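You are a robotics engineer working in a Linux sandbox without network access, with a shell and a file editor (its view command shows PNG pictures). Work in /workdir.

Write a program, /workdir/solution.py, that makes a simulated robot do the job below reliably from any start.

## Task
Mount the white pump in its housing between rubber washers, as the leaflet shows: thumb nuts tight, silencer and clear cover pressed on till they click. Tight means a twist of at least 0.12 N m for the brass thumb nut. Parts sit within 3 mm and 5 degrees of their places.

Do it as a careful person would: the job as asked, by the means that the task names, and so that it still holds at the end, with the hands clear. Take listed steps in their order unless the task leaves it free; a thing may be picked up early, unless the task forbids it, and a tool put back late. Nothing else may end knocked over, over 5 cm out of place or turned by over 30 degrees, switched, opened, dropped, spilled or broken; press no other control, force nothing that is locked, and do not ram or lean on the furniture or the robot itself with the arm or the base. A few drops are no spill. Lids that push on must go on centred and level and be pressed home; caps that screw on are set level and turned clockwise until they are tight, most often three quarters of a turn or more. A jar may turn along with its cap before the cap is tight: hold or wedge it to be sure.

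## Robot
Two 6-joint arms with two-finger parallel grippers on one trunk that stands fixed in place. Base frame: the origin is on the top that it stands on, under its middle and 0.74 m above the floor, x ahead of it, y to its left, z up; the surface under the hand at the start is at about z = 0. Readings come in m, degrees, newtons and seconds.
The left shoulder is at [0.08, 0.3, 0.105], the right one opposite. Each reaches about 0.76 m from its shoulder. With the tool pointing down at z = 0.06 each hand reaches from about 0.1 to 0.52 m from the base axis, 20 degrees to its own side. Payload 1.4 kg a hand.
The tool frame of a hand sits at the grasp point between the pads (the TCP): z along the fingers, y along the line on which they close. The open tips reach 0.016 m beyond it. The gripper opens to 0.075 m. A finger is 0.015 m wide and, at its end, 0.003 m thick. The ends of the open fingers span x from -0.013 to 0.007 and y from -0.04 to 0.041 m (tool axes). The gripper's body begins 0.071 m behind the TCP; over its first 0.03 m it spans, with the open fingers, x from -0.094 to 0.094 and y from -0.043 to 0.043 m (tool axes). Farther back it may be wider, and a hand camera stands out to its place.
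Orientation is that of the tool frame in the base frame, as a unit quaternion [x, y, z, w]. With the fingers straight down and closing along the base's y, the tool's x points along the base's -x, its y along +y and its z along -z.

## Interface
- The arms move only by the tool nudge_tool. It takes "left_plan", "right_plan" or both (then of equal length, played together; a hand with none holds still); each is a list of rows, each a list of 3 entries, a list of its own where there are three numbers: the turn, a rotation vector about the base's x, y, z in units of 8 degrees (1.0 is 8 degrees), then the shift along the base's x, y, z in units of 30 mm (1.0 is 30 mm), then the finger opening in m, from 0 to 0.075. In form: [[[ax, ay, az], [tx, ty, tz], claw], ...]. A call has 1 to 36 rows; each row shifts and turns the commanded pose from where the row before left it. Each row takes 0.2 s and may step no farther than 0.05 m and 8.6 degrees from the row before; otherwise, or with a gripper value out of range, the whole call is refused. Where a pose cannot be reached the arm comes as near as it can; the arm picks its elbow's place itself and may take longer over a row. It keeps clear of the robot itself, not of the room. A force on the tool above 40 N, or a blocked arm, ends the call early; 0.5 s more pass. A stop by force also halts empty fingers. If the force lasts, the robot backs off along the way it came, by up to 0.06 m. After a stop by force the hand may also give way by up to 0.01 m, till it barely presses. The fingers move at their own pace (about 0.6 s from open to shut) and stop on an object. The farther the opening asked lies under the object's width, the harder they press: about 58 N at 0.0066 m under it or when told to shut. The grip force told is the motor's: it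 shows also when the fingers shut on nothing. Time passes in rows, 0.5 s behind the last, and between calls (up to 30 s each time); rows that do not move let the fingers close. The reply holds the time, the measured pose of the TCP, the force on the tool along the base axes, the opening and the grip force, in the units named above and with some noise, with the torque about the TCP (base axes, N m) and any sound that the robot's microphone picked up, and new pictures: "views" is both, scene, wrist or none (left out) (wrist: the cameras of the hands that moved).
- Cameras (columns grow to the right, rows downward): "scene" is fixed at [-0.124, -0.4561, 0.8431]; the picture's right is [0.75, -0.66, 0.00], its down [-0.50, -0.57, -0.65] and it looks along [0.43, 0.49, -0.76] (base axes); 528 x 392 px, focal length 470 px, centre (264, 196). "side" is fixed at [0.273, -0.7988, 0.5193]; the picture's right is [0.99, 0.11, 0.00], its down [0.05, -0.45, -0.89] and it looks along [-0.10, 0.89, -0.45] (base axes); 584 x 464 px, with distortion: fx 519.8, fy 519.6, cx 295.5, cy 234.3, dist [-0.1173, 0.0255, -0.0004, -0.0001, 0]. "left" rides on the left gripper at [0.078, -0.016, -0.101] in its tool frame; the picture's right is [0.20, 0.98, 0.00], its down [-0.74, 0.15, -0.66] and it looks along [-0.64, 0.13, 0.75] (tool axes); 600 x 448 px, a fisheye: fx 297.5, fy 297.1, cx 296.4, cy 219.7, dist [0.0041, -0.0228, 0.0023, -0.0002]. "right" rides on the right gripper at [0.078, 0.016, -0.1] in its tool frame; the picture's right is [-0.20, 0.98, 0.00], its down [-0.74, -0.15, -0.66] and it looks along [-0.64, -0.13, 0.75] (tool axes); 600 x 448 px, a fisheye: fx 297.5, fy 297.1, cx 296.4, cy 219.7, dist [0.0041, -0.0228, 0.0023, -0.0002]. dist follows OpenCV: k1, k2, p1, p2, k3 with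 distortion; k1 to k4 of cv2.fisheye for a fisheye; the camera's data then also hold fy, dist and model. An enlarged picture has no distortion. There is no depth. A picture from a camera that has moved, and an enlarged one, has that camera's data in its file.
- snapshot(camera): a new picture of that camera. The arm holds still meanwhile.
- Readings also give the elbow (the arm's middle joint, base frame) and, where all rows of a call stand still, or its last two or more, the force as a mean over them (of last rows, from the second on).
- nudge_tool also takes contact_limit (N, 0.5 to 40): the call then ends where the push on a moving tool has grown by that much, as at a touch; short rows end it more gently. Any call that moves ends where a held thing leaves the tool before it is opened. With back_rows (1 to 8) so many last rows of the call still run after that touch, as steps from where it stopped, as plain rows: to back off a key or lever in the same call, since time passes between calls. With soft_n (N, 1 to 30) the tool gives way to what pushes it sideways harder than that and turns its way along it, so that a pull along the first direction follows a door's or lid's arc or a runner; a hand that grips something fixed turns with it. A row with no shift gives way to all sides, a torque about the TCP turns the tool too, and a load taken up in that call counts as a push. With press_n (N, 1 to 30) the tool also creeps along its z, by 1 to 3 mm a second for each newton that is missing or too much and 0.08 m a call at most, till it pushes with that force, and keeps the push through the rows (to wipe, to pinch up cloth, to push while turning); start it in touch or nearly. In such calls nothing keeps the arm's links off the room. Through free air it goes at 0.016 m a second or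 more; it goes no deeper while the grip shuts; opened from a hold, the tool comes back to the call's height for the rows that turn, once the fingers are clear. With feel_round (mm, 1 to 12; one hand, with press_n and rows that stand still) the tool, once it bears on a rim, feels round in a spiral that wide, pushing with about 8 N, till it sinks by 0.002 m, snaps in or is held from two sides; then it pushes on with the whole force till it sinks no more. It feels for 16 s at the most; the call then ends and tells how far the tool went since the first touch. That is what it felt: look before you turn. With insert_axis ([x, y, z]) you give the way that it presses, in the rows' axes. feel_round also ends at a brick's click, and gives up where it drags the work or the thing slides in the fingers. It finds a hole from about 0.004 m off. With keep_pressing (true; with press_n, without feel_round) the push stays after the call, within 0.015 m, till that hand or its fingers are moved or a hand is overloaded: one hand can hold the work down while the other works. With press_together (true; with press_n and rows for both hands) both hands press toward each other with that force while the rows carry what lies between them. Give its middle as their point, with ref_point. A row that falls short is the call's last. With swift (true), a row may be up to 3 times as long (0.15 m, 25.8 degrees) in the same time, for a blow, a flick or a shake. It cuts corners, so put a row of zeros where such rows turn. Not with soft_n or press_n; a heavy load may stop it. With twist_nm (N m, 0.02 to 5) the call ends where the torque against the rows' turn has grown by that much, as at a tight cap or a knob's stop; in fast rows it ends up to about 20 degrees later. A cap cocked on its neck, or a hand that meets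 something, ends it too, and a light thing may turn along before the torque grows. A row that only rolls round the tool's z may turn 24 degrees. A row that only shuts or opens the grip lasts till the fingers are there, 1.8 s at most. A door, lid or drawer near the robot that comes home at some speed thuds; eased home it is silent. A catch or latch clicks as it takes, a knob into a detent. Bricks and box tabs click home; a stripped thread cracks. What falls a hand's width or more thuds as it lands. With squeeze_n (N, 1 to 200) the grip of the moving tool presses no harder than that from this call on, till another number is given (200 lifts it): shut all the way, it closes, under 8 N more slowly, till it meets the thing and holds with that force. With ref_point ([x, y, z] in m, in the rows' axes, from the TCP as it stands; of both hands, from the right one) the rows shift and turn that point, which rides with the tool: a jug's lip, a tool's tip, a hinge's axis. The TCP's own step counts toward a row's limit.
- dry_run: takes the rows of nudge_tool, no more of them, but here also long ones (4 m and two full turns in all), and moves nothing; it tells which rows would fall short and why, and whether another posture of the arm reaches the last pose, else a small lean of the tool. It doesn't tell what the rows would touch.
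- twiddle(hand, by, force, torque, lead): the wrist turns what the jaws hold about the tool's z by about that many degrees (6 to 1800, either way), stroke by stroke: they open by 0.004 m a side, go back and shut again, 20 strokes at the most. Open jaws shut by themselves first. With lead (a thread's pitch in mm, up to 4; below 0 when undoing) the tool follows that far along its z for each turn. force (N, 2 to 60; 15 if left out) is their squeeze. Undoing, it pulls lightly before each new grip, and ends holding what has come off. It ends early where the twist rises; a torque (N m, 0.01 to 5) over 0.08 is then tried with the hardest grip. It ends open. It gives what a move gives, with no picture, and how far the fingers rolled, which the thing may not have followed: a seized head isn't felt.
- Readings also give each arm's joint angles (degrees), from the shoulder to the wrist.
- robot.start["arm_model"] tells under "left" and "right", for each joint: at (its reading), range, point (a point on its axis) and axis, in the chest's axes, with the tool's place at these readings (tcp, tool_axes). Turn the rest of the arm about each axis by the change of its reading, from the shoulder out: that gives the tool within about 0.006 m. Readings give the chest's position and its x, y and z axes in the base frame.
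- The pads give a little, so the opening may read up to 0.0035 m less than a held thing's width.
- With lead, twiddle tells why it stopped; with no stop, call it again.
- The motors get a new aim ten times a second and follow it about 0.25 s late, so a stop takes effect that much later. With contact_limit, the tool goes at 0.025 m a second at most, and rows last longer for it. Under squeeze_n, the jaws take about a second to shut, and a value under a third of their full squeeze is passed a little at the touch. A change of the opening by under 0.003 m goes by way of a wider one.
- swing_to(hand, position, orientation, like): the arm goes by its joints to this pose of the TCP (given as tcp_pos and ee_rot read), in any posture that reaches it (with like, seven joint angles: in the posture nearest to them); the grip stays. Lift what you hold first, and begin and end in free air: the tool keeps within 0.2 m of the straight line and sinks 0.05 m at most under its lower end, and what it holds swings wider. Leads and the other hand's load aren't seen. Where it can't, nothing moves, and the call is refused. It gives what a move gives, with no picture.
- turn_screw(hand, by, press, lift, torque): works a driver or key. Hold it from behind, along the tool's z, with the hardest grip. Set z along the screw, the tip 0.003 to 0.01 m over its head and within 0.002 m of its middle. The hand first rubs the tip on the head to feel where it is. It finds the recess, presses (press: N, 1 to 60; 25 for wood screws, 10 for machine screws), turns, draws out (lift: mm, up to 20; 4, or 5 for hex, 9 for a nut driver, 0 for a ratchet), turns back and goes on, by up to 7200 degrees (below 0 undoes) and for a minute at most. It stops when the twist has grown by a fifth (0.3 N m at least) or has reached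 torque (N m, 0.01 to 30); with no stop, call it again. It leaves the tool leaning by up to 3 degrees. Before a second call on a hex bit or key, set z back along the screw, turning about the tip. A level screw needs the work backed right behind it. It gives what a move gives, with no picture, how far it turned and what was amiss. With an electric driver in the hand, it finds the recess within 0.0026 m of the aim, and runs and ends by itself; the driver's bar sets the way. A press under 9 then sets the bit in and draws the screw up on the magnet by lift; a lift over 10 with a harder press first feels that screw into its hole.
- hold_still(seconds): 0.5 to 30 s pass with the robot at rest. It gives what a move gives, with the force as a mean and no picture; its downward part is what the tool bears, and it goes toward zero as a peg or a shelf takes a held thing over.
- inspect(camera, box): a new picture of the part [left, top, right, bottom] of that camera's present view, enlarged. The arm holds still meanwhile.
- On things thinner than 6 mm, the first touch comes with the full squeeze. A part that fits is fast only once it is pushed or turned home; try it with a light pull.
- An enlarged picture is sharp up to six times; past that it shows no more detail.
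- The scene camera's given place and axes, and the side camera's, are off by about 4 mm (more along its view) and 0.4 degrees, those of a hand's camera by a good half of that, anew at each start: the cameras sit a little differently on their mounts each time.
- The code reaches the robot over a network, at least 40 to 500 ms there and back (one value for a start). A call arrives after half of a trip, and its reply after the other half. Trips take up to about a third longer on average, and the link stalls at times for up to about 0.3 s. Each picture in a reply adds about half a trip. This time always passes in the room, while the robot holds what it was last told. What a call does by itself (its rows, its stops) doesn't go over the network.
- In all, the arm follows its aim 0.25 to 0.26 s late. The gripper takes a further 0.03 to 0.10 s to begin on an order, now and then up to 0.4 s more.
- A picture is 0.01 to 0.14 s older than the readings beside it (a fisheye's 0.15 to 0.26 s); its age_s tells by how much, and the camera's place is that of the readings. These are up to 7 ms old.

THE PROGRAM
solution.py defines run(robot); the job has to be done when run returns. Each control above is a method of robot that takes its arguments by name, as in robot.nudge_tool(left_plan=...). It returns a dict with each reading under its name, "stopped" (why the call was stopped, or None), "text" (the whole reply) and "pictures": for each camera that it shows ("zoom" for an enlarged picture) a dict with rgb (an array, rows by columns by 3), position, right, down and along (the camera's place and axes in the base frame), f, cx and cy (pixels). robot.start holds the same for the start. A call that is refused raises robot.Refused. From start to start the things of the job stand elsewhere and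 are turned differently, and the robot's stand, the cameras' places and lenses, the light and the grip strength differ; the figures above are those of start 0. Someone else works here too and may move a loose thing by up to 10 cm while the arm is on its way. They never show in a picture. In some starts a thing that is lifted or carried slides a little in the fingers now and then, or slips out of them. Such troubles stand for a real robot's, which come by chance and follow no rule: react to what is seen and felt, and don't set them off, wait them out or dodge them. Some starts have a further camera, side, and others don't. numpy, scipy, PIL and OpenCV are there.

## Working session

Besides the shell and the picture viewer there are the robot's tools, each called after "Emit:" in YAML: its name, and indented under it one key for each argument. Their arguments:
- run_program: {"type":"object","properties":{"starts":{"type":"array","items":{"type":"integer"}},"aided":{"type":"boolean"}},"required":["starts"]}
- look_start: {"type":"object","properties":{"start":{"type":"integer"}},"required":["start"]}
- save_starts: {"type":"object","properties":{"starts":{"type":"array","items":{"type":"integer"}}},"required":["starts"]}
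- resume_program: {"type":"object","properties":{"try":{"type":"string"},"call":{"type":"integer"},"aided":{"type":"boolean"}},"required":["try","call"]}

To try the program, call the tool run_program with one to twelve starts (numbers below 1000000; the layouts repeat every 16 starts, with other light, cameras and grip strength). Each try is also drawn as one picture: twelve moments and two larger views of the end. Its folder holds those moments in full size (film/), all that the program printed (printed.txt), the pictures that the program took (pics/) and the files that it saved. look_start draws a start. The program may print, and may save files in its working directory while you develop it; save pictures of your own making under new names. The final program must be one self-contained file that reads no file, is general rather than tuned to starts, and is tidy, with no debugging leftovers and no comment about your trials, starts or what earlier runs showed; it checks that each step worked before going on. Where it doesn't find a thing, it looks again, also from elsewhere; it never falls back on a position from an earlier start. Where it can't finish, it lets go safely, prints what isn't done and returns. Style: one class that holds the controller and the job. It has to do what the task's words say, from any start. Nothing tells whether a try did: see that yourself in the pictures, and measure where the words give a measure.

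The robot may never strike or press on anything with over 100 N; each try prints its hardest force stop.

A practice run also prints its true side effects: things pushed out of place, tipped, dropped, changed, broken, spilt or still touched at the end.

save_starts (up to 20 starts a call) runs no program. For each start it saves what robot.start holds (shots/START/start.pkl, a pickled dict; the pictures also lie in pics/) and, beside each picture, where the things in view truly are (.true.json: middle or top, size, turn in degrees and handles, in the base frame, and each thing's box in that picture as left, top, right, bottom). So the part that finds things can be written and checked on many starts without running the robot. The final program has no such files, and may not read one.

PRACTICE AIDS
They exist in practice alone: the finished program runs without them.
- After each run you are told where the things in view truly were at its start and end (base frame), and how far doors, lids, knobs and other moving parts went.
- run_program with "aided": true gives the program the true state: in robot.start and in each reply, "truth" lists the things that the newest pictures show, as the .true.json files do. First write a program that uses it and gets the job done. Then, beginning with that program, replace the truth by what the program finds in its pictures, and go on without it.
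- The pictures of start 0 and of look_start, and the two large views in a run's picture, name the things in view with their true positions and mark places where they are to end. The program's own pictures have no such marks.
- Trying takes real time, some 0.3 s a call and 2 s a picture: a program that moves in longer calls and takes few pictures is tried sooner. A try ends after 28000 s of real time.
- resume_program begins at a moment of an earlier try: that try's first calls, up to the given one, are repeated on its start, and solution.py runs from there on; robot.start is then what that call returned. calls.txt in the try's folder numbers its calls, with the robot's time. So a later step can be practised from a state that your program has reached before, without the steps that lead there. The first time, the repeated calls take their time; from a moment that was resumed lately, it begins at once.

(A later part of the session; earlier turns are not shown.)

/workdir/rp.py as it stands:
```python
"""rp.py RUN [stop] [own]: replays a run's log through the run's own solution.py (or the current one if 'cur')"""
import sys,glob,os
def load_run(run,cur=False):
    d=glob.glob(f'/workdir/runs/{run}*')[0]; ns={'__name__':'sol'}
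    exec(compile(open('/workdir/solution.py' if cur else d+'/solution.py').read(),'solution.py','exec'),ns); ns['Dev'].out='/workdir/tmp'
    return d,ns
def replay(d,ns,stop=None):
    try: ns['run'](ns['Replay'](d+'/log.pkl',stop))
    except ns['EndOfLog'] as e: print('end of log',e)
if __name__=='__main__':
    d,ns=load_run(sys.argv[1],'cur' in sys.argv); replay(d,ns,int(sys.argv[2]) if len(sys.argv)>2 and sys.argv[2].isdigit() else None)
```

View /workdir/tmp/m.png

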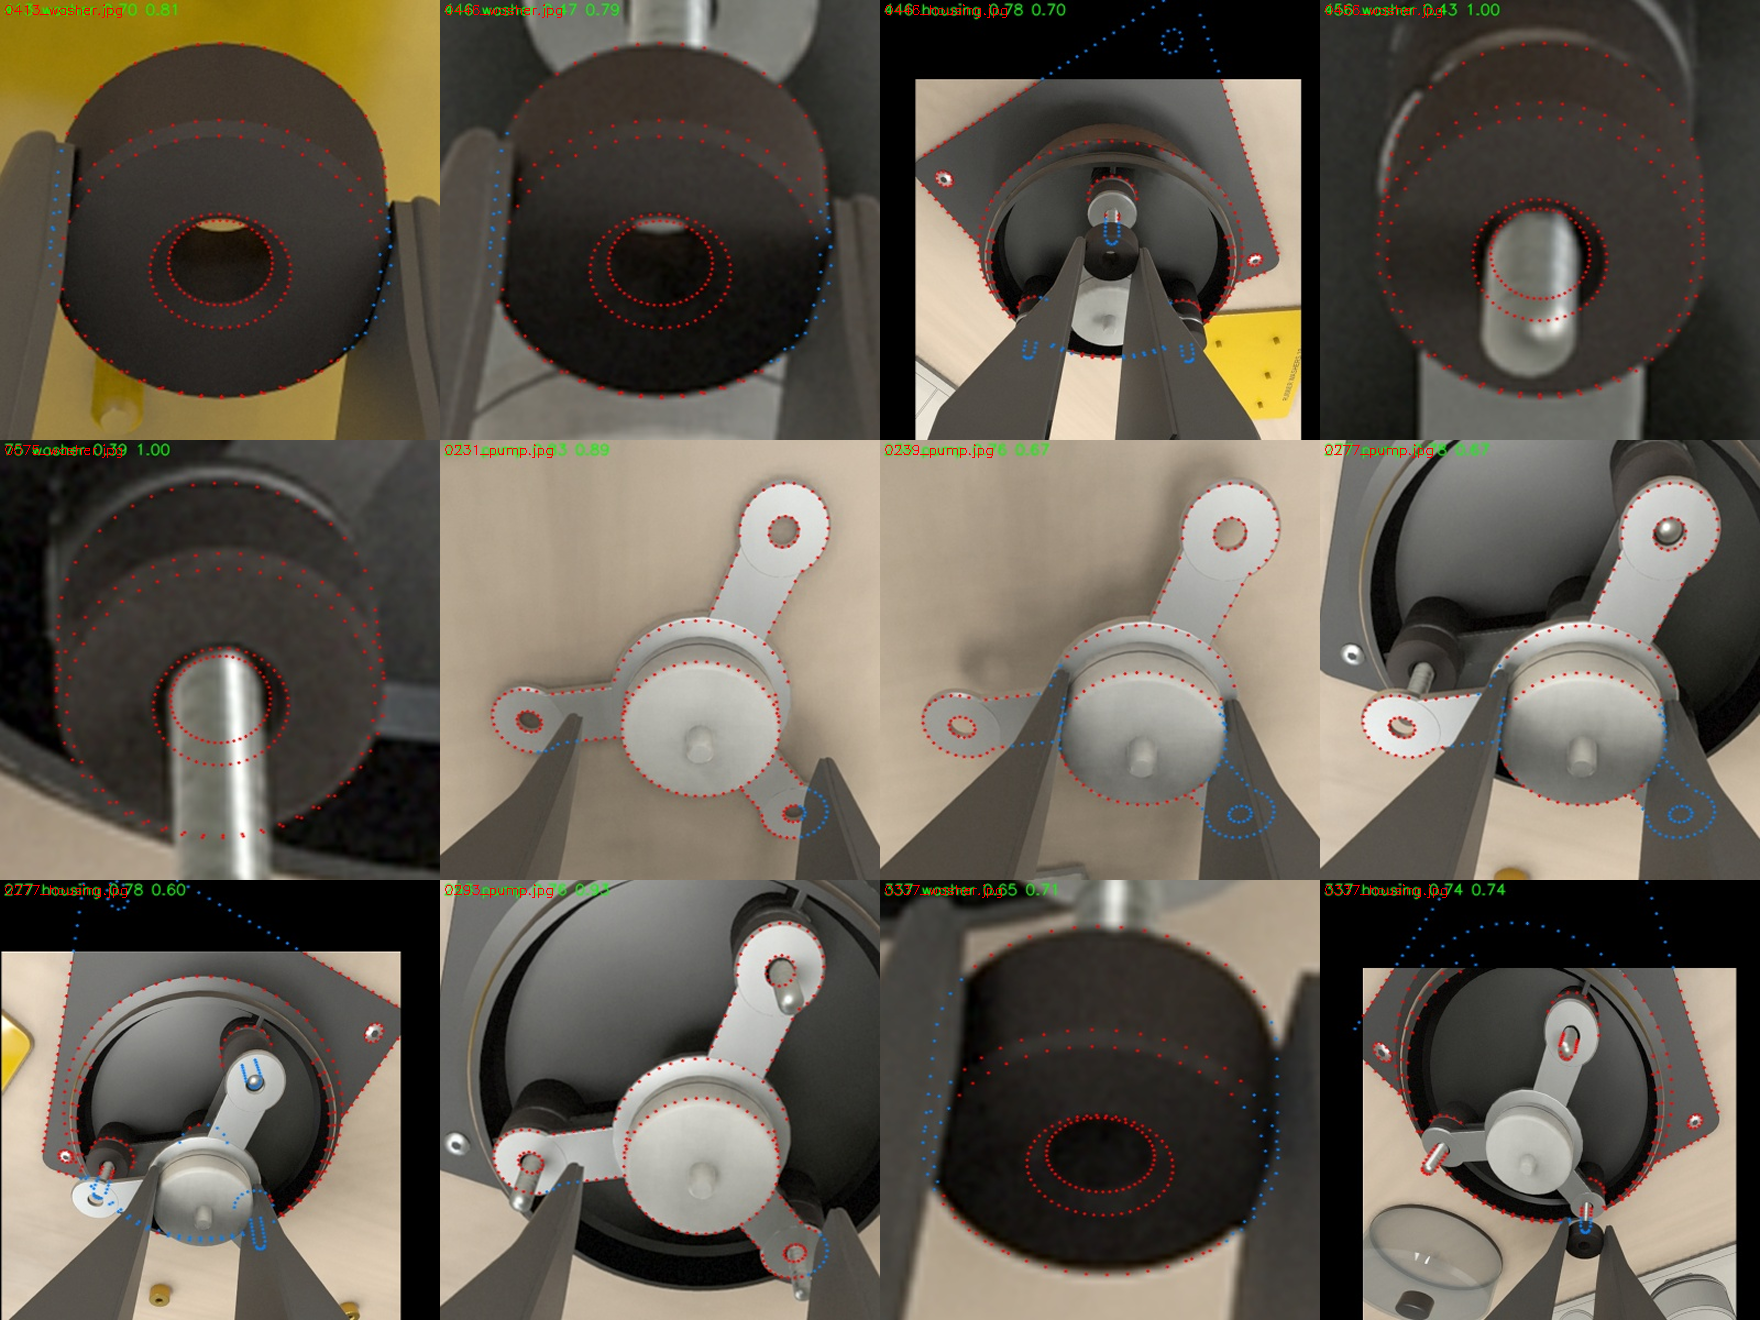

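```bash
cd /workdir && ls && wc -l src/* devkit.py rp.py x*.py build.py && cat build.py
```

```text
__pycache__
ba.py
build.py
devkit.py
dv.py
fit0.py
kin.py
lib.py
mos.py
pics
rp.py
runs
shots
solution.py
src
start0
t1.py
t10.py
t2.py
t3.py
t4.py
t5.py
t6.py
t7.py
t8.py
t9.py
tmp
truth.py
x1.py
x2.py
x3.py
   81 src/a_geom.py
   60 src/b_models.py
  130 src/b_shapes.py
  123 src/c_vision.py
  188 src/e_arm.py
  128 src/f_see.py
  128 src/h_pick.py
   17 src/head.py
   68 devkit.py
   11 rp.py
   15 x1.py
   32 x2.py
   17 x3.py
   10 build.py
 1008 total
"""build.py [final | devfile]: concatenates src/ into solution.py"""
import sys,glob
ORDER=['head','a_geom','b_models','b_shapes','c_vision','d_find','e_arm','f_see','g_find','h_pick','i_job']
def source():
    return ''.join(open(f).read() for n in ORDER for f in glob.glob(f'/workdir/src/{n}.py'))
if __name__=='__main__':
    s=source()
    if sys.argv[1]!='final':
        s+='\n'+open('/workdir/devkit.py').read()+'\n'+''.join(open(f).read() for f in sys.argv[1:])
    open('/workdir/solution.py','w').write(s)
```

```bash
cd /workdir && cat src/head.py src/a_geom.py src/b_models.py src/b_shapes.py
```

```text
"""Mounts the white pump in its housing: washers, pump, washers, thumb nuts, silencer, cover.

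The arms' readings are some millimetres and degrees off, so all fine work is steered by the hand cameras: outlines
of the fingers, the housing and the parts are fitted to enlarged pictures, and a Kalman filter learns each arm's errors.
"""
from functools import partial
from types import SimpleNamespace

import cv2
import numpy as np
from numpy.linalg import inv, norm
from scipy.spatial.transform import Rotation

MM = 0.001
DEG = np.pi / 180
UP = np.array([0.0, 0.0, 1.0])
EDGE_CONTRAST = 0.07


# ---------------------------------------------------------------- rigid motions
def turn(vector):
    """Rotation matrix of a rotation vector."""
    return cv2.Rodrigues(np.array(vector, float))[0]


def turn_vector(matrix):
    return cv2.Rodrigues(matrix)[0].ravel()


def frame(position=(0, 0, 0), rotation=np.eye(3)):
    pose = np.eye(4)
    pose[:3, :3], pose[:3, 3] = rotation, position
    return pose


def upright(position, yaw=0.0):
    return frame(position, turn(UP * yaw))


def carry(pose, points):
    return np.asarray(points) @ pose[:3, :3].T + pose[:3, 3]


def nudged(pose, step):
    """The pose shifted by step[:3] and turned by step[3:] about its own origin."""
    return frame(pose[:3, 3] + step[:3], turn(step[3:]) @ pose[:3, :3])


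def step_between(start, end):
    return np.r_[end[:3, 3] - start[:3, 3], turn_vector(end[:3, :3] @ start[:3, :3].T)]


def raised(pose, height):
    return frame(UP * height) @ pose


def lean_of(pose):
    """Angle between a pose's z axis and the vertical."""
    return np.arccos(min(1.0, abs(pose[2, 2])))


def spread(shift, angle):
    """Covariance of a pose step from standard deviations (one value or three) in m and radians."""
    return np.diag(np.r_[np.broadcast_to(shift, 3), np.broadcast_to(angle, 3)] ** 2)


def heading(angle):
    return np.stack([np.cos(angle), np.sin(angle), np.zeros_like(angle)], -1)


def bearing(vector):
    return np.arctan2(vector[1], vector[0])


def wrapped(angle, period=2 * np.pi):
    return (angle + period / 2) % period - period / 2


def gap(a, b):
    """Level distance between two poses."""
    return norm(a[:2, 3] - b[:2, 3])


def tool_axes(yaw, tilt):
    """Fingers down with the hand camera looking toward yaw, and the tips swung that way by tilt."""
    return turn(UP * yaw) @ turn([0, -tilt, 0]) @ np.diag([-1.0, 1.0, -1.0])


def forward(arm, joints):
    """The tool's pose by the arm's model, and its Jacobian."""
    rotation, shift = np.eye(3), np.zeros(3)
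    axes, points = np.empty((6, 3)), np.empty((6, 3))
    for i, angle in enumerate(joints - arm.rest):
        axes[i], points[i] = rotation @ arm.axes[i], rotation @ arm.points[i] + shift
        rotation = rotation @ turn(arm.axes[i] * angle)
        shift = points[i] - rotation @ arm.points[i]
    pose = frame(shift, rotation) @ arm.rest_pose
    return pose, np.c_[np.cross(axes, pose[:3, 3] - points), axes].T


# ---------------------------------------------------------------- outlines
# An outline maps the eye's place in a thing's own frame to rows of: a point on an edge, the edge's direction,
# the outward direction, the polarity (+1 if it is brighter outside, -1 if darker, 0 if unknown) and a weight.
def edge_rows(points, along, outward, polarity=0, weight=1.0):
    rows = np.empty((len(points), 11))
    rows[:, :3], rows[:, 3:6], rows[:, 6:9], rows[:, 9], rows[:, 10] = points, along, outward, polarity, weight
    return rows


def segment(start, end, outward, count, polarity=0):
    start, end = np.array(start, float), np.array(end, float)
    return edge_rows(start + np.linspace(0.06, 0.94, count)[:, None] * (end - start), end - start, outward, polarity)


def ring(eye, centre, radius, count, polarity=0, side=0):
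    """A level circle; side is +1 for the half nearest to the eye and -1 for the far half."""
    outward = heading((np.arange(count) + 0.5) * 2 * np.pi / count)
    points = centre + radius * outward
    return edge_rows(points, np.cross(UP, outward), outward, polarity, side * ((eye - points) * outward).sum(1) >= 0)


def flanks(eye, foot, radius, height, count, polarity=0):
    """The two straight sides of an upright cylinder."""
    toward = (eye - foot)[:2]
    aside = np.arccos(min(1.0, radius / (norm(toward) + 1e-9)))
    sides = heading(np.arctan2(toward[1], toward[0]) + np.array([-aside, aside]))
    return np.vstack([segment(foot + radius * way, foot + radius * way + UP * height, way, count, polarity)
                      for way in sides])


def lathe(eye, profile, count, polarity=0):
    """Edges of a turned body whose profile of (radius, height) runs from its foot up, inward and down its bore."""
    profile = np.array(profile)
    outward = heading((np.arange(count) + 0.5) * 2 * np.pi / count)
    runs = np.diff(profile, axis=0)
    faces = [rise * outward - widening * UP for widening, rise in runs]
    rows = []
    for i, (radius, height) in enumerate(profile[1:-1]):
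        points = radius * outward + UP * height
        below, above = (((eye - points) * face).sum(1) > 0 for face in faces[i:i + 2])
        bore = runs[i + 1, 1] < 0
        rim = (below != above) & ~bore
        rows.append(edge_rows(points, np.cross(UP, outward), outward, polarity * rim,
                              np.where(rim, 1.0, (below | above) * (0.5 if bore else 0.25))))
        if abs(runs[i + 1, 0]) < 1e-9 and not bore:
            rows.append(flanks(eye, UP * height, radius, runs[i + 1, 1], count // 8, polarity))
    return np.vstack(rows)


def unhidden(eye, rows, cylinders):
    """Takes the weight off the rows that upright cylinders (x, y, radius, bottom, top) hide from the eye."""
    rays = eye - rows[:, :3]
    for x, y, radius, bottom, top in cylinders:
        low, high = (np.clip((z - rows[:, 2]) / rays[:, 2], 0, 1) for z in (bottom, top))
        offset = rows[:, :2] - [x, y]
        nearest = np.clip(-(offset * rays[:, :2]).sum(1) / ((rays[:, :2] ** 2).sum(1) + 1e-12), low, high)
        rows[:, 10] *= (high <= low + 1e-4) | (norm(offset + nearest[:, None] * rays[:, :2], axis=1) > radius)
    return rows


# ---------------------------------------------------------------- the things' shapes, each in its own frame
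STUDS = 43 * MM * heading(np.radians([0, 120, 240]))
FLANGE_TOP, BOSS_TOP, STUD_TOP = 51.5 * MM, 58.8 * MM, 88.9 * MM
PUMP_PLATE, PUMP_TOP, NIPPLE_TOP = 2.4 * MM, 16 * MM, 24 * MM
HOUSING_BULK = [(0, 0, 55 * MM, 0, 40 * MM), (0, 0, 65 * MM, 38 * MM, 50 * MM), (0, 0, 59 * MM, 40 * MM, 57 * MM)]
STUD_BULK = [(x, y, 3.5 * MM, BOSS_TOP, STUD_TOP) for x, y, _ in STUDS]

# Corners of a finger in the tool's frame, with y counted outward from its pad.
FINGER_TIP = 15.6 * MM
FINGER_BACK = MM * np.array([[5.2, 0, 15.2], [5.9, 2.67, 15.65], [6.07, 7.56, -12.55], [6.6, 21.25, -46.6]])
FINGER_PAD = MM * np.array([[5.2, 0, 15.2], [-5.3, 0, 15.1], [-20.1, 0, -1.6], [-37, 0, -36.6]])
FINGER_ROOT = MM * np.array([[8, 0, -71], [8, 30, -71], [8, 27, -55], [-50, 0, -71]])


def turned_part(profile, polarity=0):
    return partial(lathe, profile=MM * np.array(profile), count=48, polarity=polarity)


def housing_outline(eye, bulk=()):
    """bulk holds the cylinders of the parts that are mounted."""
    plate = []
    for way in heading(np.radians([0, 90, 180, 270])):
        aside = np.cross(UP, way)
        middle = 80 * MM * way + UP * (0 if eye @ way > 80 * MM else 4 * MM)
        plate += [segment(middle - 78 * MM * aside, middle + 78 * MM * aside, way, 30, 1),
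                  ring(eye, 66 * MM * (way + aside) + UP * 5.6 * MM, 4.3 * MM, 10, -1)]
    rows = [unhidden(eye, np.vstack(plate), HOUSING_BULK),
            unhidden(eye, ring(eye, UP * FLANGE_TOP, 64 * MM, 80), [(0, 0, 60 * MM, FLANGE_TOP, 58 * MM)]),
            ring(eye, UP * 58.4 * MM, 56.6 * MM, 60, 1, -1), ring(eye, UP * 58.4 * MM, 58.7 * MM, 60, 0, -1),
            ring(eye, UP * BOSS_TOP, 11 * MM, 16, 0, 1)]
    rows += [ring(eye, stud + UP * BOSS_TOP, 10 * MM, 20, -1) for stud in STUDS]
    rows = [unhidden(eye, np.vstack(rows), STUD_BULK)]
    for stud in STUDS:
        rows += [flanks(eye, stud + UP * BOSS_TOP, 2.5 * MM, 29 * MM, 10),
                 ring(eye, stud + UP * STUD_TOP, 1.8 * MM, 10, 0, -1)]
    return unhidden(eye, np.vstack(rows), bulk)


def pump_outline(eye):
    rows = [ring(eye, UP * 3.7 * MM, 21.5 * MM, 48, 0, 1)]
    for stud in STUDS:
        way = stud / norm(stud)
        ear = ring(eye, stud + UP * PUMP_PLATE, 9 * MM, 28)
        ear[:, 10] *= ear[:, 6:9] @ way > -0.6
        rows += [ear, ring(eye, stud + UP * PUMP_PLATE, 3 * MM, 14)]
        for aside in (np.cross(UP, way), np.cross(way, UP)):
            edge = 6.9 * MM * aside + UP * PUMP_PLATE
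            rows.append(segment(edge + 22 * MM * way, edge + 36 * MM * way, aside, 6))
    rows = unhidden(eye, np.vstack(rows), [(0, 0, 18.5 * MM, 0, PUMP_TOP)])
    return np.vstack([rows, ring(eye, UP * PUMP_TOP, 17.8 * MM, 48), flanks(eye, UP * 4 * MM, 18 * MM, 11 * MM, 4)])


def cover_outline(eye):
    return np.vstack([ring(eye, UP * 57.5 * MM, 13.7 * MM, 32, 1, 1), ring(eye, UP * 71.7 * MM, 13.3 * MM, 32, 1, -1),
                      flanks(eye, UP * 58 * MM, 13.7 * MM, 13 * MM, 6, 1), ring(eye, 0 * UP, 63.5 * MM, 90, 1, 1),
                      flanks(eye, UP * 5 * MM, 63.2 * MM, 45 * MM, 8, 1)])


def on_finger(corners, side, opening):
    return (corners + [0, opening / 2, 0]) * [1, side, 1]


def finger_outline(eye, opening):
    rows = []
    for side in (-1, 1):
        back, pad = on_finger(FINGER_BACK, side, opening), on_finger(FINGER_PAD, side, opening)
        rows += [segment(a, b, [0, side, 1], count, 1) for a, b, count in zip(back, back[1:], (3, 12, 14))]
        rows += [segment(a, b, [0, -side, 0], count, 1) for a, b, count in zip(pad, pad[1:], (6, 10, 12))]
    return np.vstack(rows)


def gripper_hulls(opening):
    """Convex pieces, in the tool's frame, that make up what the hand camera sees of the gripper."""
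    pieces = (np.r_[FINGER_BACK[:3], FINGER_PAD], np.r_[FINGER_BACK[2:], FINGER_PAD[2:], FINGER_ROOT])
    body = MM * np.array([[x, y, z] for x in (-50, -20, 15) for y in (-85, -40, 0, 40, 85) for z in (-69, -115)])
    return [body] + [on_finger(piece, side, opening) for piece in pieces for side in (-1, 1)]


def gripper_points(opening):
    """Points all over the side of the gripper that faces the work."""
    edges = [np.linspace(a, b, 6) for chain in (FINGER_BACK, FINGER_PAD, FINGER_PAD + [0, 3 * MM, 0])
             for a, b in zip(chain, chain[1:])]
    body = [[x, y, z] for x in np.linspace(-94, 94, 9) for y in np.linspace(-86, 86, 9) for z in (-71, -125)
            if min(abs(x), abs(y)) < 48]
    return np.vstack([on_finger(np.vstack(edges), side, opening) for side in (-1, 1)] + [MM * np.array(body)])


def part(outline, bulk, width, room, tips, squeeze):
    """bulk: cylinders that enclose it. It is gripped across width with the tips that far above its foot; in mm."""
    bulk = MM * np.array(bulk, float)
    return SimpleNamespace(outline=outline, bulk=bulk, height=bulk[:, 4].max(), width=width * MM, tips=tips * MM,
                           radius=(norm(bulk[:, :2], axis=1) + bulk[:, 2]).max(), opening=(width + 2 * room) * MM,
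                           squeeze=squeeze)


PARTS = {
    "washer": part(turned_part([(0, 0), (8.9, 0), (9.5, 0.6), (9.5, 8.4), (8.9, 9), (3.9, 9), (2.9, 8.2), (2.9, 0)], 1),
                   [(0, 0, 9.7, 0, 9)], width=19, room=4.5, tips=2.2, squeeze=20),
    "pump": part(pump_outline, [(0, 0, 22, 0, 4), (0, 0, 18.5, 0, 16), (0, 0, 4, 0, 24)]
                 + [(x * k, y * k, 9.5, 0, 2.4) for x, y, _ in STUDS / MM for k in (0.65, 1)],
                 width=36, room=7, tips=6, squeeze=30),
    "nut": part(turned_part([(0, 0), (9, 0), (9, 11.2), (8.2, 12), (3.3, 12), (2.5, 11.2), (2.5, 0)]),
                [(0, 0, 9.3, 0, 12)], width=18, room=6, tips=3, squeeze=25),
    "silencer": part(turned_part([(0, 0), (8, 0), (8, 14), (6.5, 16), (0, 16)]),
                     [(0, 0, 8.2, 0, 16)], width=16, room=6, tips=5, squeeze=30),
    "cover": part(cover_outline, [(0, 0, 64, 0, 57.5), (0, 0, 14, 57.5, 72)], width=27.5, room=8, tips=60, squeeze=45),
}


def bulk_of(thing):
    """The cylinders that enclose an upright part, in the frame in which its pose is given."""
    bulk = PARTS[thing.kind].bulk.copy()
    bulk[:, :2] = bulk[:, :2] @ thing.pose[:2, :2].T + thing.pose[:2, 3]
    bulk[:, 3:] += thing.pose[2, 3]
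    return list(bulk)


def hulls_of(kind, pose):
    circle = heading(np.radians(np.arange(0, 360, 20)))
    return [carry(pose, np.vstack([[x, y, z] + radius * circle for z in heights]))
            for x, y, radius, *heights in PARTS[kind].bulk]


def clearance(points, cylinders):
    """How far the points stay from the nearest of some cylinders that stand on the table."""
    cylinders = np.array(cylinders)
    aside = norm(points[:, None, :2] - cylinders[:, :2], axis=2) - cylinders[:, 2]
    return np.maximum(aside, points[:, 2:] - cylinders[:, 4]).min()
```

```bash
cd /workdir && cat src/c_vision.py src/e_arm.py
```

```text
# ---------------------------------------------------------------- pictures
def camera_pose(picture):
    axes = np.c_[picture["right"], picture["down"], picture["along"]]
    return frame(picture["position"], Rotation.from_matrix(axes).as_matrix())


def pixels(picture, points):
    """Where points, given in the camera's frame, fall in a picture."""
    flat = points[..., :2] / np.maximum(points[..., 2:], 1e-4)
    if picture.get("model"):
        radius = norm(flat, axis=-1, keepdims=True) + 1e-9
        k = picture["dist"]
        if picture["model"] == "fisheye":
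            angle = np.arctan(radius)
            flat = flat / radius * angle * np.polyval([k[3], k[2], k[1], k[0], 1], angle ** 2)
        else:
            flat = flat * np.polyval([k[4], k[1], k[0], 1], np.minimum(radius, 1.2) ** 2)
    return flat * [picture["f"], picture.get("fy", picture["f"])] + [picture["cx"] - 0.5, picture["cy"] - 0.5]


def sample(image, spots):
    """The image's values at an array of pixel positions; zero outside it."""
    flat = np.clip(spots, -99, 9999).reshape(-1, 2).astype(np.float32)
    padded = np.pad(flat, ((0, -len(flat) % 1024), (0, 0))).reshape(-1, 1024, 2)
    values = cv2.remap(image, padded, None, cv2.INTER_LINEAR)
    return values.reshape(-1, *image.shape[2:])[:len(flat)].reshape(*spots.shape[:-1], *image.shape[2:])


def edge_view(picture, blockers=(), blur=1.0):
    """The picture with its colour gradients, blanked where convex blockers (camera frame) hide the scene."""
    smooth = cv2.GaussianBlur(picture["rgb"].astype(np.float32), (0, 0), blur)
    hidden = np.zeros(smooth.shape[:2], np.uint8)
    for points in blockers:
        corners = np.clip(pixels(picture, points), -9999, 9999).astype(np.int32)
        cv2.fillConvexPoly(hidden, cv2.convexHull(corners), 1)
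    free = 1.0 - cv2.dilate(hidden, np.ones((5, 5), np.uint8)).astype(np.float32)
    gain = (free / np.sqrt(cv2.GaussianBlur(smooth.mean(2), (0, 0), 8) + 10) * blur / 16)[..., None]
    return dict(picture, free=free, gx=cv2.Sobel(smooth, -1, 1, 0) * gain, gy=cv2.Sobel(smooth, -1, 0, 1) * gain)


def drawn(view, outline, pose):
    """The outline samples that a model at this pose (camera frame) shows, with their pixels and outward normals."""
    rows = outline(inv(pose)[:3, 3])
    rows = rows[(rows[:, 10] > 0) & (carry(pose, rows[:, :3])[:, 2] > 0.02)]
    spots, along, outward = (pixels(view, carry(pose, rows[:, :3] + 1e-4 * way))
                             for way in (0, rows[:, 3:6], rows[:, 6:9]))
    normals = (along - spots)[:, ::-1] * [-1, 1]
    normals /= norm(normals, axis=1, keepdims=True) + 1e-12
    normals *= np.sign((normals * (outward - spots)).sum(1, keepdims=True) + 1e-12)
    return rows, spots, normals


def edge_strength(view, spots, normals, polarity):
    """Gradient across the outline at spots (samples x trials), and how surely that is an edge along the outline."""
    gx, gy = sample(view["gx"], spots), sample(view["gy"], spots)
    nx, ny, polarity = normals[:, :1, None], normals[:, 1:, None], polarity[:, None]
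    across, along = gx * nx + gy * ny, gx * ny - gy * nx
    strength = np.sqrt((across ** 2).mean(2)) * (across.sum(2) * polarity >= 0)
    clean = np.maximum(strength - 2 * np.sqrt((along ** 2).mean(2)), 0)
    return strength, clean ** 2 / (clean ** 2 + EDGE_CONTRAST ** 2)


def edge_candidates(view, rows, spots, normals, reach):
    """Offsets along each sample's normal at which the picture has an edge, and their weights."""
    offsets = np.arange(-reach, reach + 1.0)
    strength, sure = edge_strength(view, spots[:, None] + offsets[:, None] * normals[:, None], normals, rows[:, 9])
    before, here, after = strength[:, :-2], strength[:, 1:-1], strength[:, 2:]
    peak = (here > before) & (here >= after)
    finer = np.where(peak, 0.5 * (before - after) / np.minimum(before - 2 * here + after, -1e-9), 0)
    return offsets[1:-1] + finer, peak * sure[:, 1:-1] * (1 + here)


def fit_outline(view, outline, pose_of, prior, step=np.zeros(6), widths=(4, 3, 2, 1.5, 1, 1)):
    """Finds the step for which a model at pose_of(step) (camera frame) lies on the picture's edges.

    prior is the step's covariance. Returns the step, the picture's information about it, the share of the
    outline in view that met an edge, and the share of the outline that is in view.
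    """
    stiffness = inv(prior)
    for width in widths:
        rows, spots, normals = drawn(view, outline, pose_of(step))
        offsets, weights = edge_candidates(view, rows, spots, normals, int(3 * width + 2))
        slopes = np.stack([((pixels(view, carry(pose_of(step + 1e-5 * e), rows[:, :3])) - spots) * normals).sum(1)
                           for e in np.eye(6)], 1) / 1e-5
        change = np.zeros(6)
        for _ in range(4):
            near = weights * np.exp(-0.5 * ((offsets - (slopes @ change)[:, None]) / width) ** 2)
            total = near.sum(1)
            trust = total / (total + 0.2) * rows[:, 10]
            weighted = slopes.T * trust / (2 * width) ** 2
            information = weighted @ slopes
            pull = weighted @ ((near * offsets).sum(1) / (total + 1e-9))
            change = np.linalg.solve(information + stiffness, pull - stiffness @ step)
        step = step + change
    in_view = (sample(view["free"], spots) * rows[:, 10]).sum()
    return SimpleNamespace(step=step, information=information, score=trust.sum() / (in_view + 5),
                           shown=in_view / (rows[:, 10].sum() + 1e-9))


def scan_outline(view, outline, pose, shifts):
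    """How well the outline meets the picture's edges for each shift (camera frame) of a model at pose."""
    rows, _, normals = drawn(view, outline, pose)
    keep = slice(None, None, 1 + len(rows) // 160)
    rows, normals = rows[keep], normals[keep]
    spots = pixels(view, carry(pose, rows[:, :3])[:, None] + shifts)
    return rows[:, 10] @ edge_strength(view, spots, normals, rows[:, 9])[1] / (rows[:, 10].sum() + 1e-9)


def shift_grid(reach, pitch):
    steps = np.arange(-reach, reach + pitch / 2, pitch)
    grid = np.stack(np.meshgrid(steps, steps, [0.0]), -1).reshape(-1, 3)
    return grid[norm(grid, axis=1) <= reach + pitch / 2]


def peaks(places, scores, count, apart):
    """The best places that lie some way apart."""
    scores, found = scores.copy(), []
    for _ in range(count):
        found.append(places[scores.argmax()])
        scores[norm(places - found[-1], axis=1) < apart] = -np.inf
    return found


# ---------------------------------------------------------------- the robot
TRAVEL_HEIGHT = 0.135
FRICTION_PLAY = np.radians([0.2, 0.28, 0.32, 0.28, 0.16, 0.16])
GEAR_PLAY = 0.12 * DEG
JOINT_MARGINS = np.radians([[2, 2, 42, 1.2, 5, 2], [2, 2, 2, 1.2, 5, 2]])
PINCH = MM * np.array([-1.0, 0.0, 11.6])
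FIXTURES = [(0, 0, 0.055, 0, 0.06), (0, 0, 0.025, 0, 1), (0.06, 0.3, 0.04, 0, 0.17), (0.06, -0.3, 0.04, 0, 0.17)]

# What the filter learns of an arm: per joint an offset, a sag, a gain and a gear play; then an offset of the tool,
# and a last small error that holds only near the posture in which it was seen.
ARM_ERRORS = np.r_[np.radians([2, 2, 2, 2, 2, 2]), np.radians([0, 3, 3, 3, 1, 0]), np.full(6, 0.006),
                   np.radians([0.08, 0.02, 0.02, 0.04, 0.04, 0.04]), np.full(3, 0.8 * MM), np.full(3, 0.3 * DEG),
                   np.full(3, 1.0 * MM), np.full(3, 0.35 * DEG)]
USUAL_ERRORS = np.r_[np.zeros(6), np.radians([0, 2, 1, 0, 0, 0]), np.zeros(6), GEAR_PLAY, np.zeros(17)]


class Unfinished(Exception):
    """The job cannot be carried on."""


class PumpJob:
    """The controller of both arms and the steps of the job."""

    def __init__(self, robot):
        self.robot = robot
        self.errors = np.r_[np.zeros(3), USUAL_ERRORS, USUAL_ERRORS]
        self.doubt = np.diag(np.r_[0.03, 0.03, 0.1, ARM_ERRORS, ARM_ERRORS] ** 2)
        self.arms = [self.make_arm(robot.start, hand, i) for i, hand in enumerate(("right", "left"))]
        self.loose, self.mounted = [], []
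        self.note(robot.start)

    # ------------------------------------------------------------ readings and the arms' true poses
    @staticmethod
    def told_pose(reply, hand):
        return frame(reply[hand + "_tcp_pos"], Rotation.from_quat(reply[hand + "_ee_rot"]).as_matrix())

    def make_arm(self, start, hand, index):
        model, lens = start["arm_model"][hand], start["pictures"][hand]
        chest = frame(start["chest position"], np.transpose(start["chest axes"]))
        used = norm(model["axis"], axis=1) > 0.5
        axes = np.array(model["axis"])[used] @ chest[:3, :3].T
        rest = np.radians(model["at"])[used]
        mount = inv(self.told_pose(start, hand)) @ camera_pose(lens)
        return SimpleNamespace(
            hand=hand, side=2 * index - 1, used=used, rest=rest, limits=np.radians(model["range"])[used].T,
            axes=axes / norm(axes, axis=1, keepdims=True), points=carry(chest, model["point"])[used],
            rest_pose=chest @ frame(model["tcp"], Rotation.from_matrix(np.transpose(model["tool_axes"])).as_matrix()),
            states=3 + len(ARM_ERRORS) * index + np.arange(len(ARM_ERRORS)), joints=rest, seen_at=rest,
            friction=np.zeros(6), slack=np.zeros(6), lens=lens, told_mount=mount, mount=mount, opening=0.075,
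            held=None, parked=False)

    def note(self, reply):
        """Takes in the readings of a reply."""
        for arm in self.arms:
            arm.width, arm.grip = reply[arm.hand + "_grip_width"], reply[arm.hand + "_grasp_force"]
            joints = np.radians(reply[arm.hand + "_joint angles"])[arm.used]
            self.note_pose(arm, self.told_pose(reply, arm.hand), joints)
        return reply

    @staticmethod
    def note_pose(arm, told, joints):
        for _ in range(2):
            pose, jacobian = forward(arm, joints)
            joints = joints + np.linalg.lstsq(jacobian, step_between(pose, told), rcond=1e-3)[0]
        moved, arm.joints = joints - arm.joints, joints
        arm.slack = np.clip(arm.slack + moved / GEAR_PLAY, -1, 1)
        arm.friction = np.where(abs(moved) > 0.25 * DEG, FRICTION_PLAY * np.sign(moved), arm.friction - moved)

    @staticmethod
    def joint_errors(arm, joints, jacobian):
        """The matrix that takes an arm's first 24 error states to the errors of its joints."""
        return np.hstack([np.diag(cause) for cause in (np.ones(6), -jacobian[2], joints - arm.rest, -arm.slack)])

    @staticmethod
    def nearness(arm, joints):
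        return np.exp(-(norm((joints - arm.seen_at) * [1, 1, 1, 1, 1, 0.5]) / 0.6) ** 2)

    def true_pose(self, arm, joints):
        errors = self.errors[arm.states]
        jacobian = forward(arm, joints)[1]
        pose = forward(arm, joints + self.joint_errors(arm, joints, jacobian) @ errors[:24])[0]
        return nudged(pose @ nudged(np.eye(4), errors[24:30]), errors[30:] * self.nearness(arm, joints)), jacobian

    def pose(self, arm):
        return self.true_pose(arm, arm.joints)[0]

    def housing(self):
        return upright([*self.errors[:2], 0], self.errors[2])

    def solve(self, arm, goal, joints=None):
        """Joints that bring the tool to the goal, and what is left over; at a joint's limit the tool leans."""
        if joints is None:
            joints = arm.rest.copy()
            joints[0] += arm.axes[0, 2] * bearing(goal[:3, 3] - arm.points[0])
        low, high = arm.limits + JOINT_MARGINS * [[1], [-1]]
        weights = np.array([1, 1, 1, 0.03, 0.03, 0.03])
        for _ in range(25):
            pose, jacobian = self.true_pose(arm, joints)
            miss = step_between(pose, goal)
            free = np.ones(6)
            for _ in range(2):
                slopes = weights[:, None] * jacobian * free
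                change = np.linalg.solve(slopes.T @ slopes + 1e-6 * np.eye(6), slopes.T @ (weights * miss))
                free = free * ~((joints <= low) & (change < 0) | (joints >= high) & (change > 0))
            joints = np.clip(joints + change / max(1, 2 * abs(change).max()), low, high)
            if abs(change).max() < 1e-4:
                break
        return joints, miss

    def reaches(self, arm, goal):
        miss = self.solve(arm, goal)[1]
        return norm(miss[:3]) < 0.5 * MM and norm(miss[3:]) < 0.2 * DEG

    # ------------------------------------------------------------ moving
    def play(self, arm, steps, **options):
        rows = [[list(step[3:] / (8 * DEG)), list(step[:3] / 0.03), float(arm.opening)] for step in steps]
        return self.note(self.robot.nudge_tool(**{arm.hand + "_plan": rows}, **options))

    def drive(self, arm, path, pace=0.03, rest=0, **options):
        """Leads the joints along a path, with the command ahead by what friction and gear play will take."""
        wanted = path[-1] - arm.joints
        way = np.sign(wanted) * (abs(wanted) > 0.03 * DEG)
        friction = np.clip(arm.friction, -FRICTION_PLAY, FRICTION_PLAY)
        gears = self.errors[arm.states[18:24]].clip(0, 0.3 * DEG)
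        lead = abs(way) * (FRICTION_PLAY * way - friction + gears * (way - arm.slack))
        poses = [forward(arm, joints)[0] for joints in [arm.joints] + [joints + lead for joints in path]]
        steps = []
        for step in map(step_between, poses, poses[1:]):
            count = int(np.ceil(max(norm(step[:3]) / pace, norm(step[3:]) / (8 * DEG), 1e-6)))
            steps += [step / count] * count
        steps += [np.zeros(6)] * rest
        for first in range(0, len(steps), 36):
            reply = self.play(arm, steps[first:first + 36], **options)
            if reply["stopped"]:
                break
        arm.friction = np.clip(friction + wanted + lead - (arm.joints - path[-1] + wanted), -FRICTION_PLAY, FRICTION_PLAY)
        arm.parked = False
        return reply

    def line(self, arm, goal, **options):
        """Moves the tool straight to a true pose."""
        start, joints, path = self.pose(arm), arm.joints, []
        step = step_between(start, goal)
        count = int(np.ceil(max(norm(step[:3]) / 0.02, norm(step[3:]) / (7 * DEG), 1e-6)))
        for share in np.arange(1, count + 1) / count:
            joints = self.solve(arm, nudged(start, share * step), joints)[0]
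            path.append(joints)
        return self.drive(arm, path, **options)

    def settle(self, arm, goal, within=0.7 * MM, tries=4):
        """Moves to a pose in free air and corrects until the readings agree with it."""
        for _ in range(tries):
            self.line(arm, goal, rest=1)
            miss = step_between(self.pose(arm), goal)
            if norm(miss[:3] * [1, 1, 0.6]) < within and norm(miss[3:]) < 0.8 * DEG:
                break

    def travel(self, arm, goal):
        """Goes up to a safe height, swings across by the joints, and comes straight down to the goal."""
        for other in self.arms:
            if other is not arm and not other.parked:
                self.park(other)
        self.cross(arm, goal)

    def cross(self, arm, goal):
        height = TRAVEL_HEIGHT + (PARTS[arm.held.kind].tips if arm.held else 0)
        if self.pose(arm)[2, 3] < height - 0.01:
            self.line(arm, raised(self.pose(arm), height - self.pose(arm)[2, 3]))
        end = self.solve(arm, raised(goal, max(0, height - goal[2, 3])))[0]
        count = int(np.ceil(max(abs(end - arm.joints) / np.radians([4, 4, 4, 6, 6, 7])) + 1e-6))
        path = []
        for joints in np.linspace(arm.joints, end, count + 1)[1:]:
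            pose = self.true_pose(arm, joints)[0]
            path.append(self.solve(arm, raised(pose, max(0, height - pose[2, 3])), joints)[0])
        self.drive(arm, path)
        if goal[2, 3] < height:
            self.line(arm, goal)

    def park(self, arm):
        yaw = 30 * DEG * arm.side
        self.cross(arm, frame(arm.points[0] * [1, 1, 0] + 0.25 * heading(yaw) + 0.17 * UP, tool_axes(yaw, 10 * DEG)))
        arm.parked = True

    def set_opening(self, arm, opening, **options):
        arm.opening = opening
        return self.play(arm, [np.zeros(6)] * 3, **options)
```

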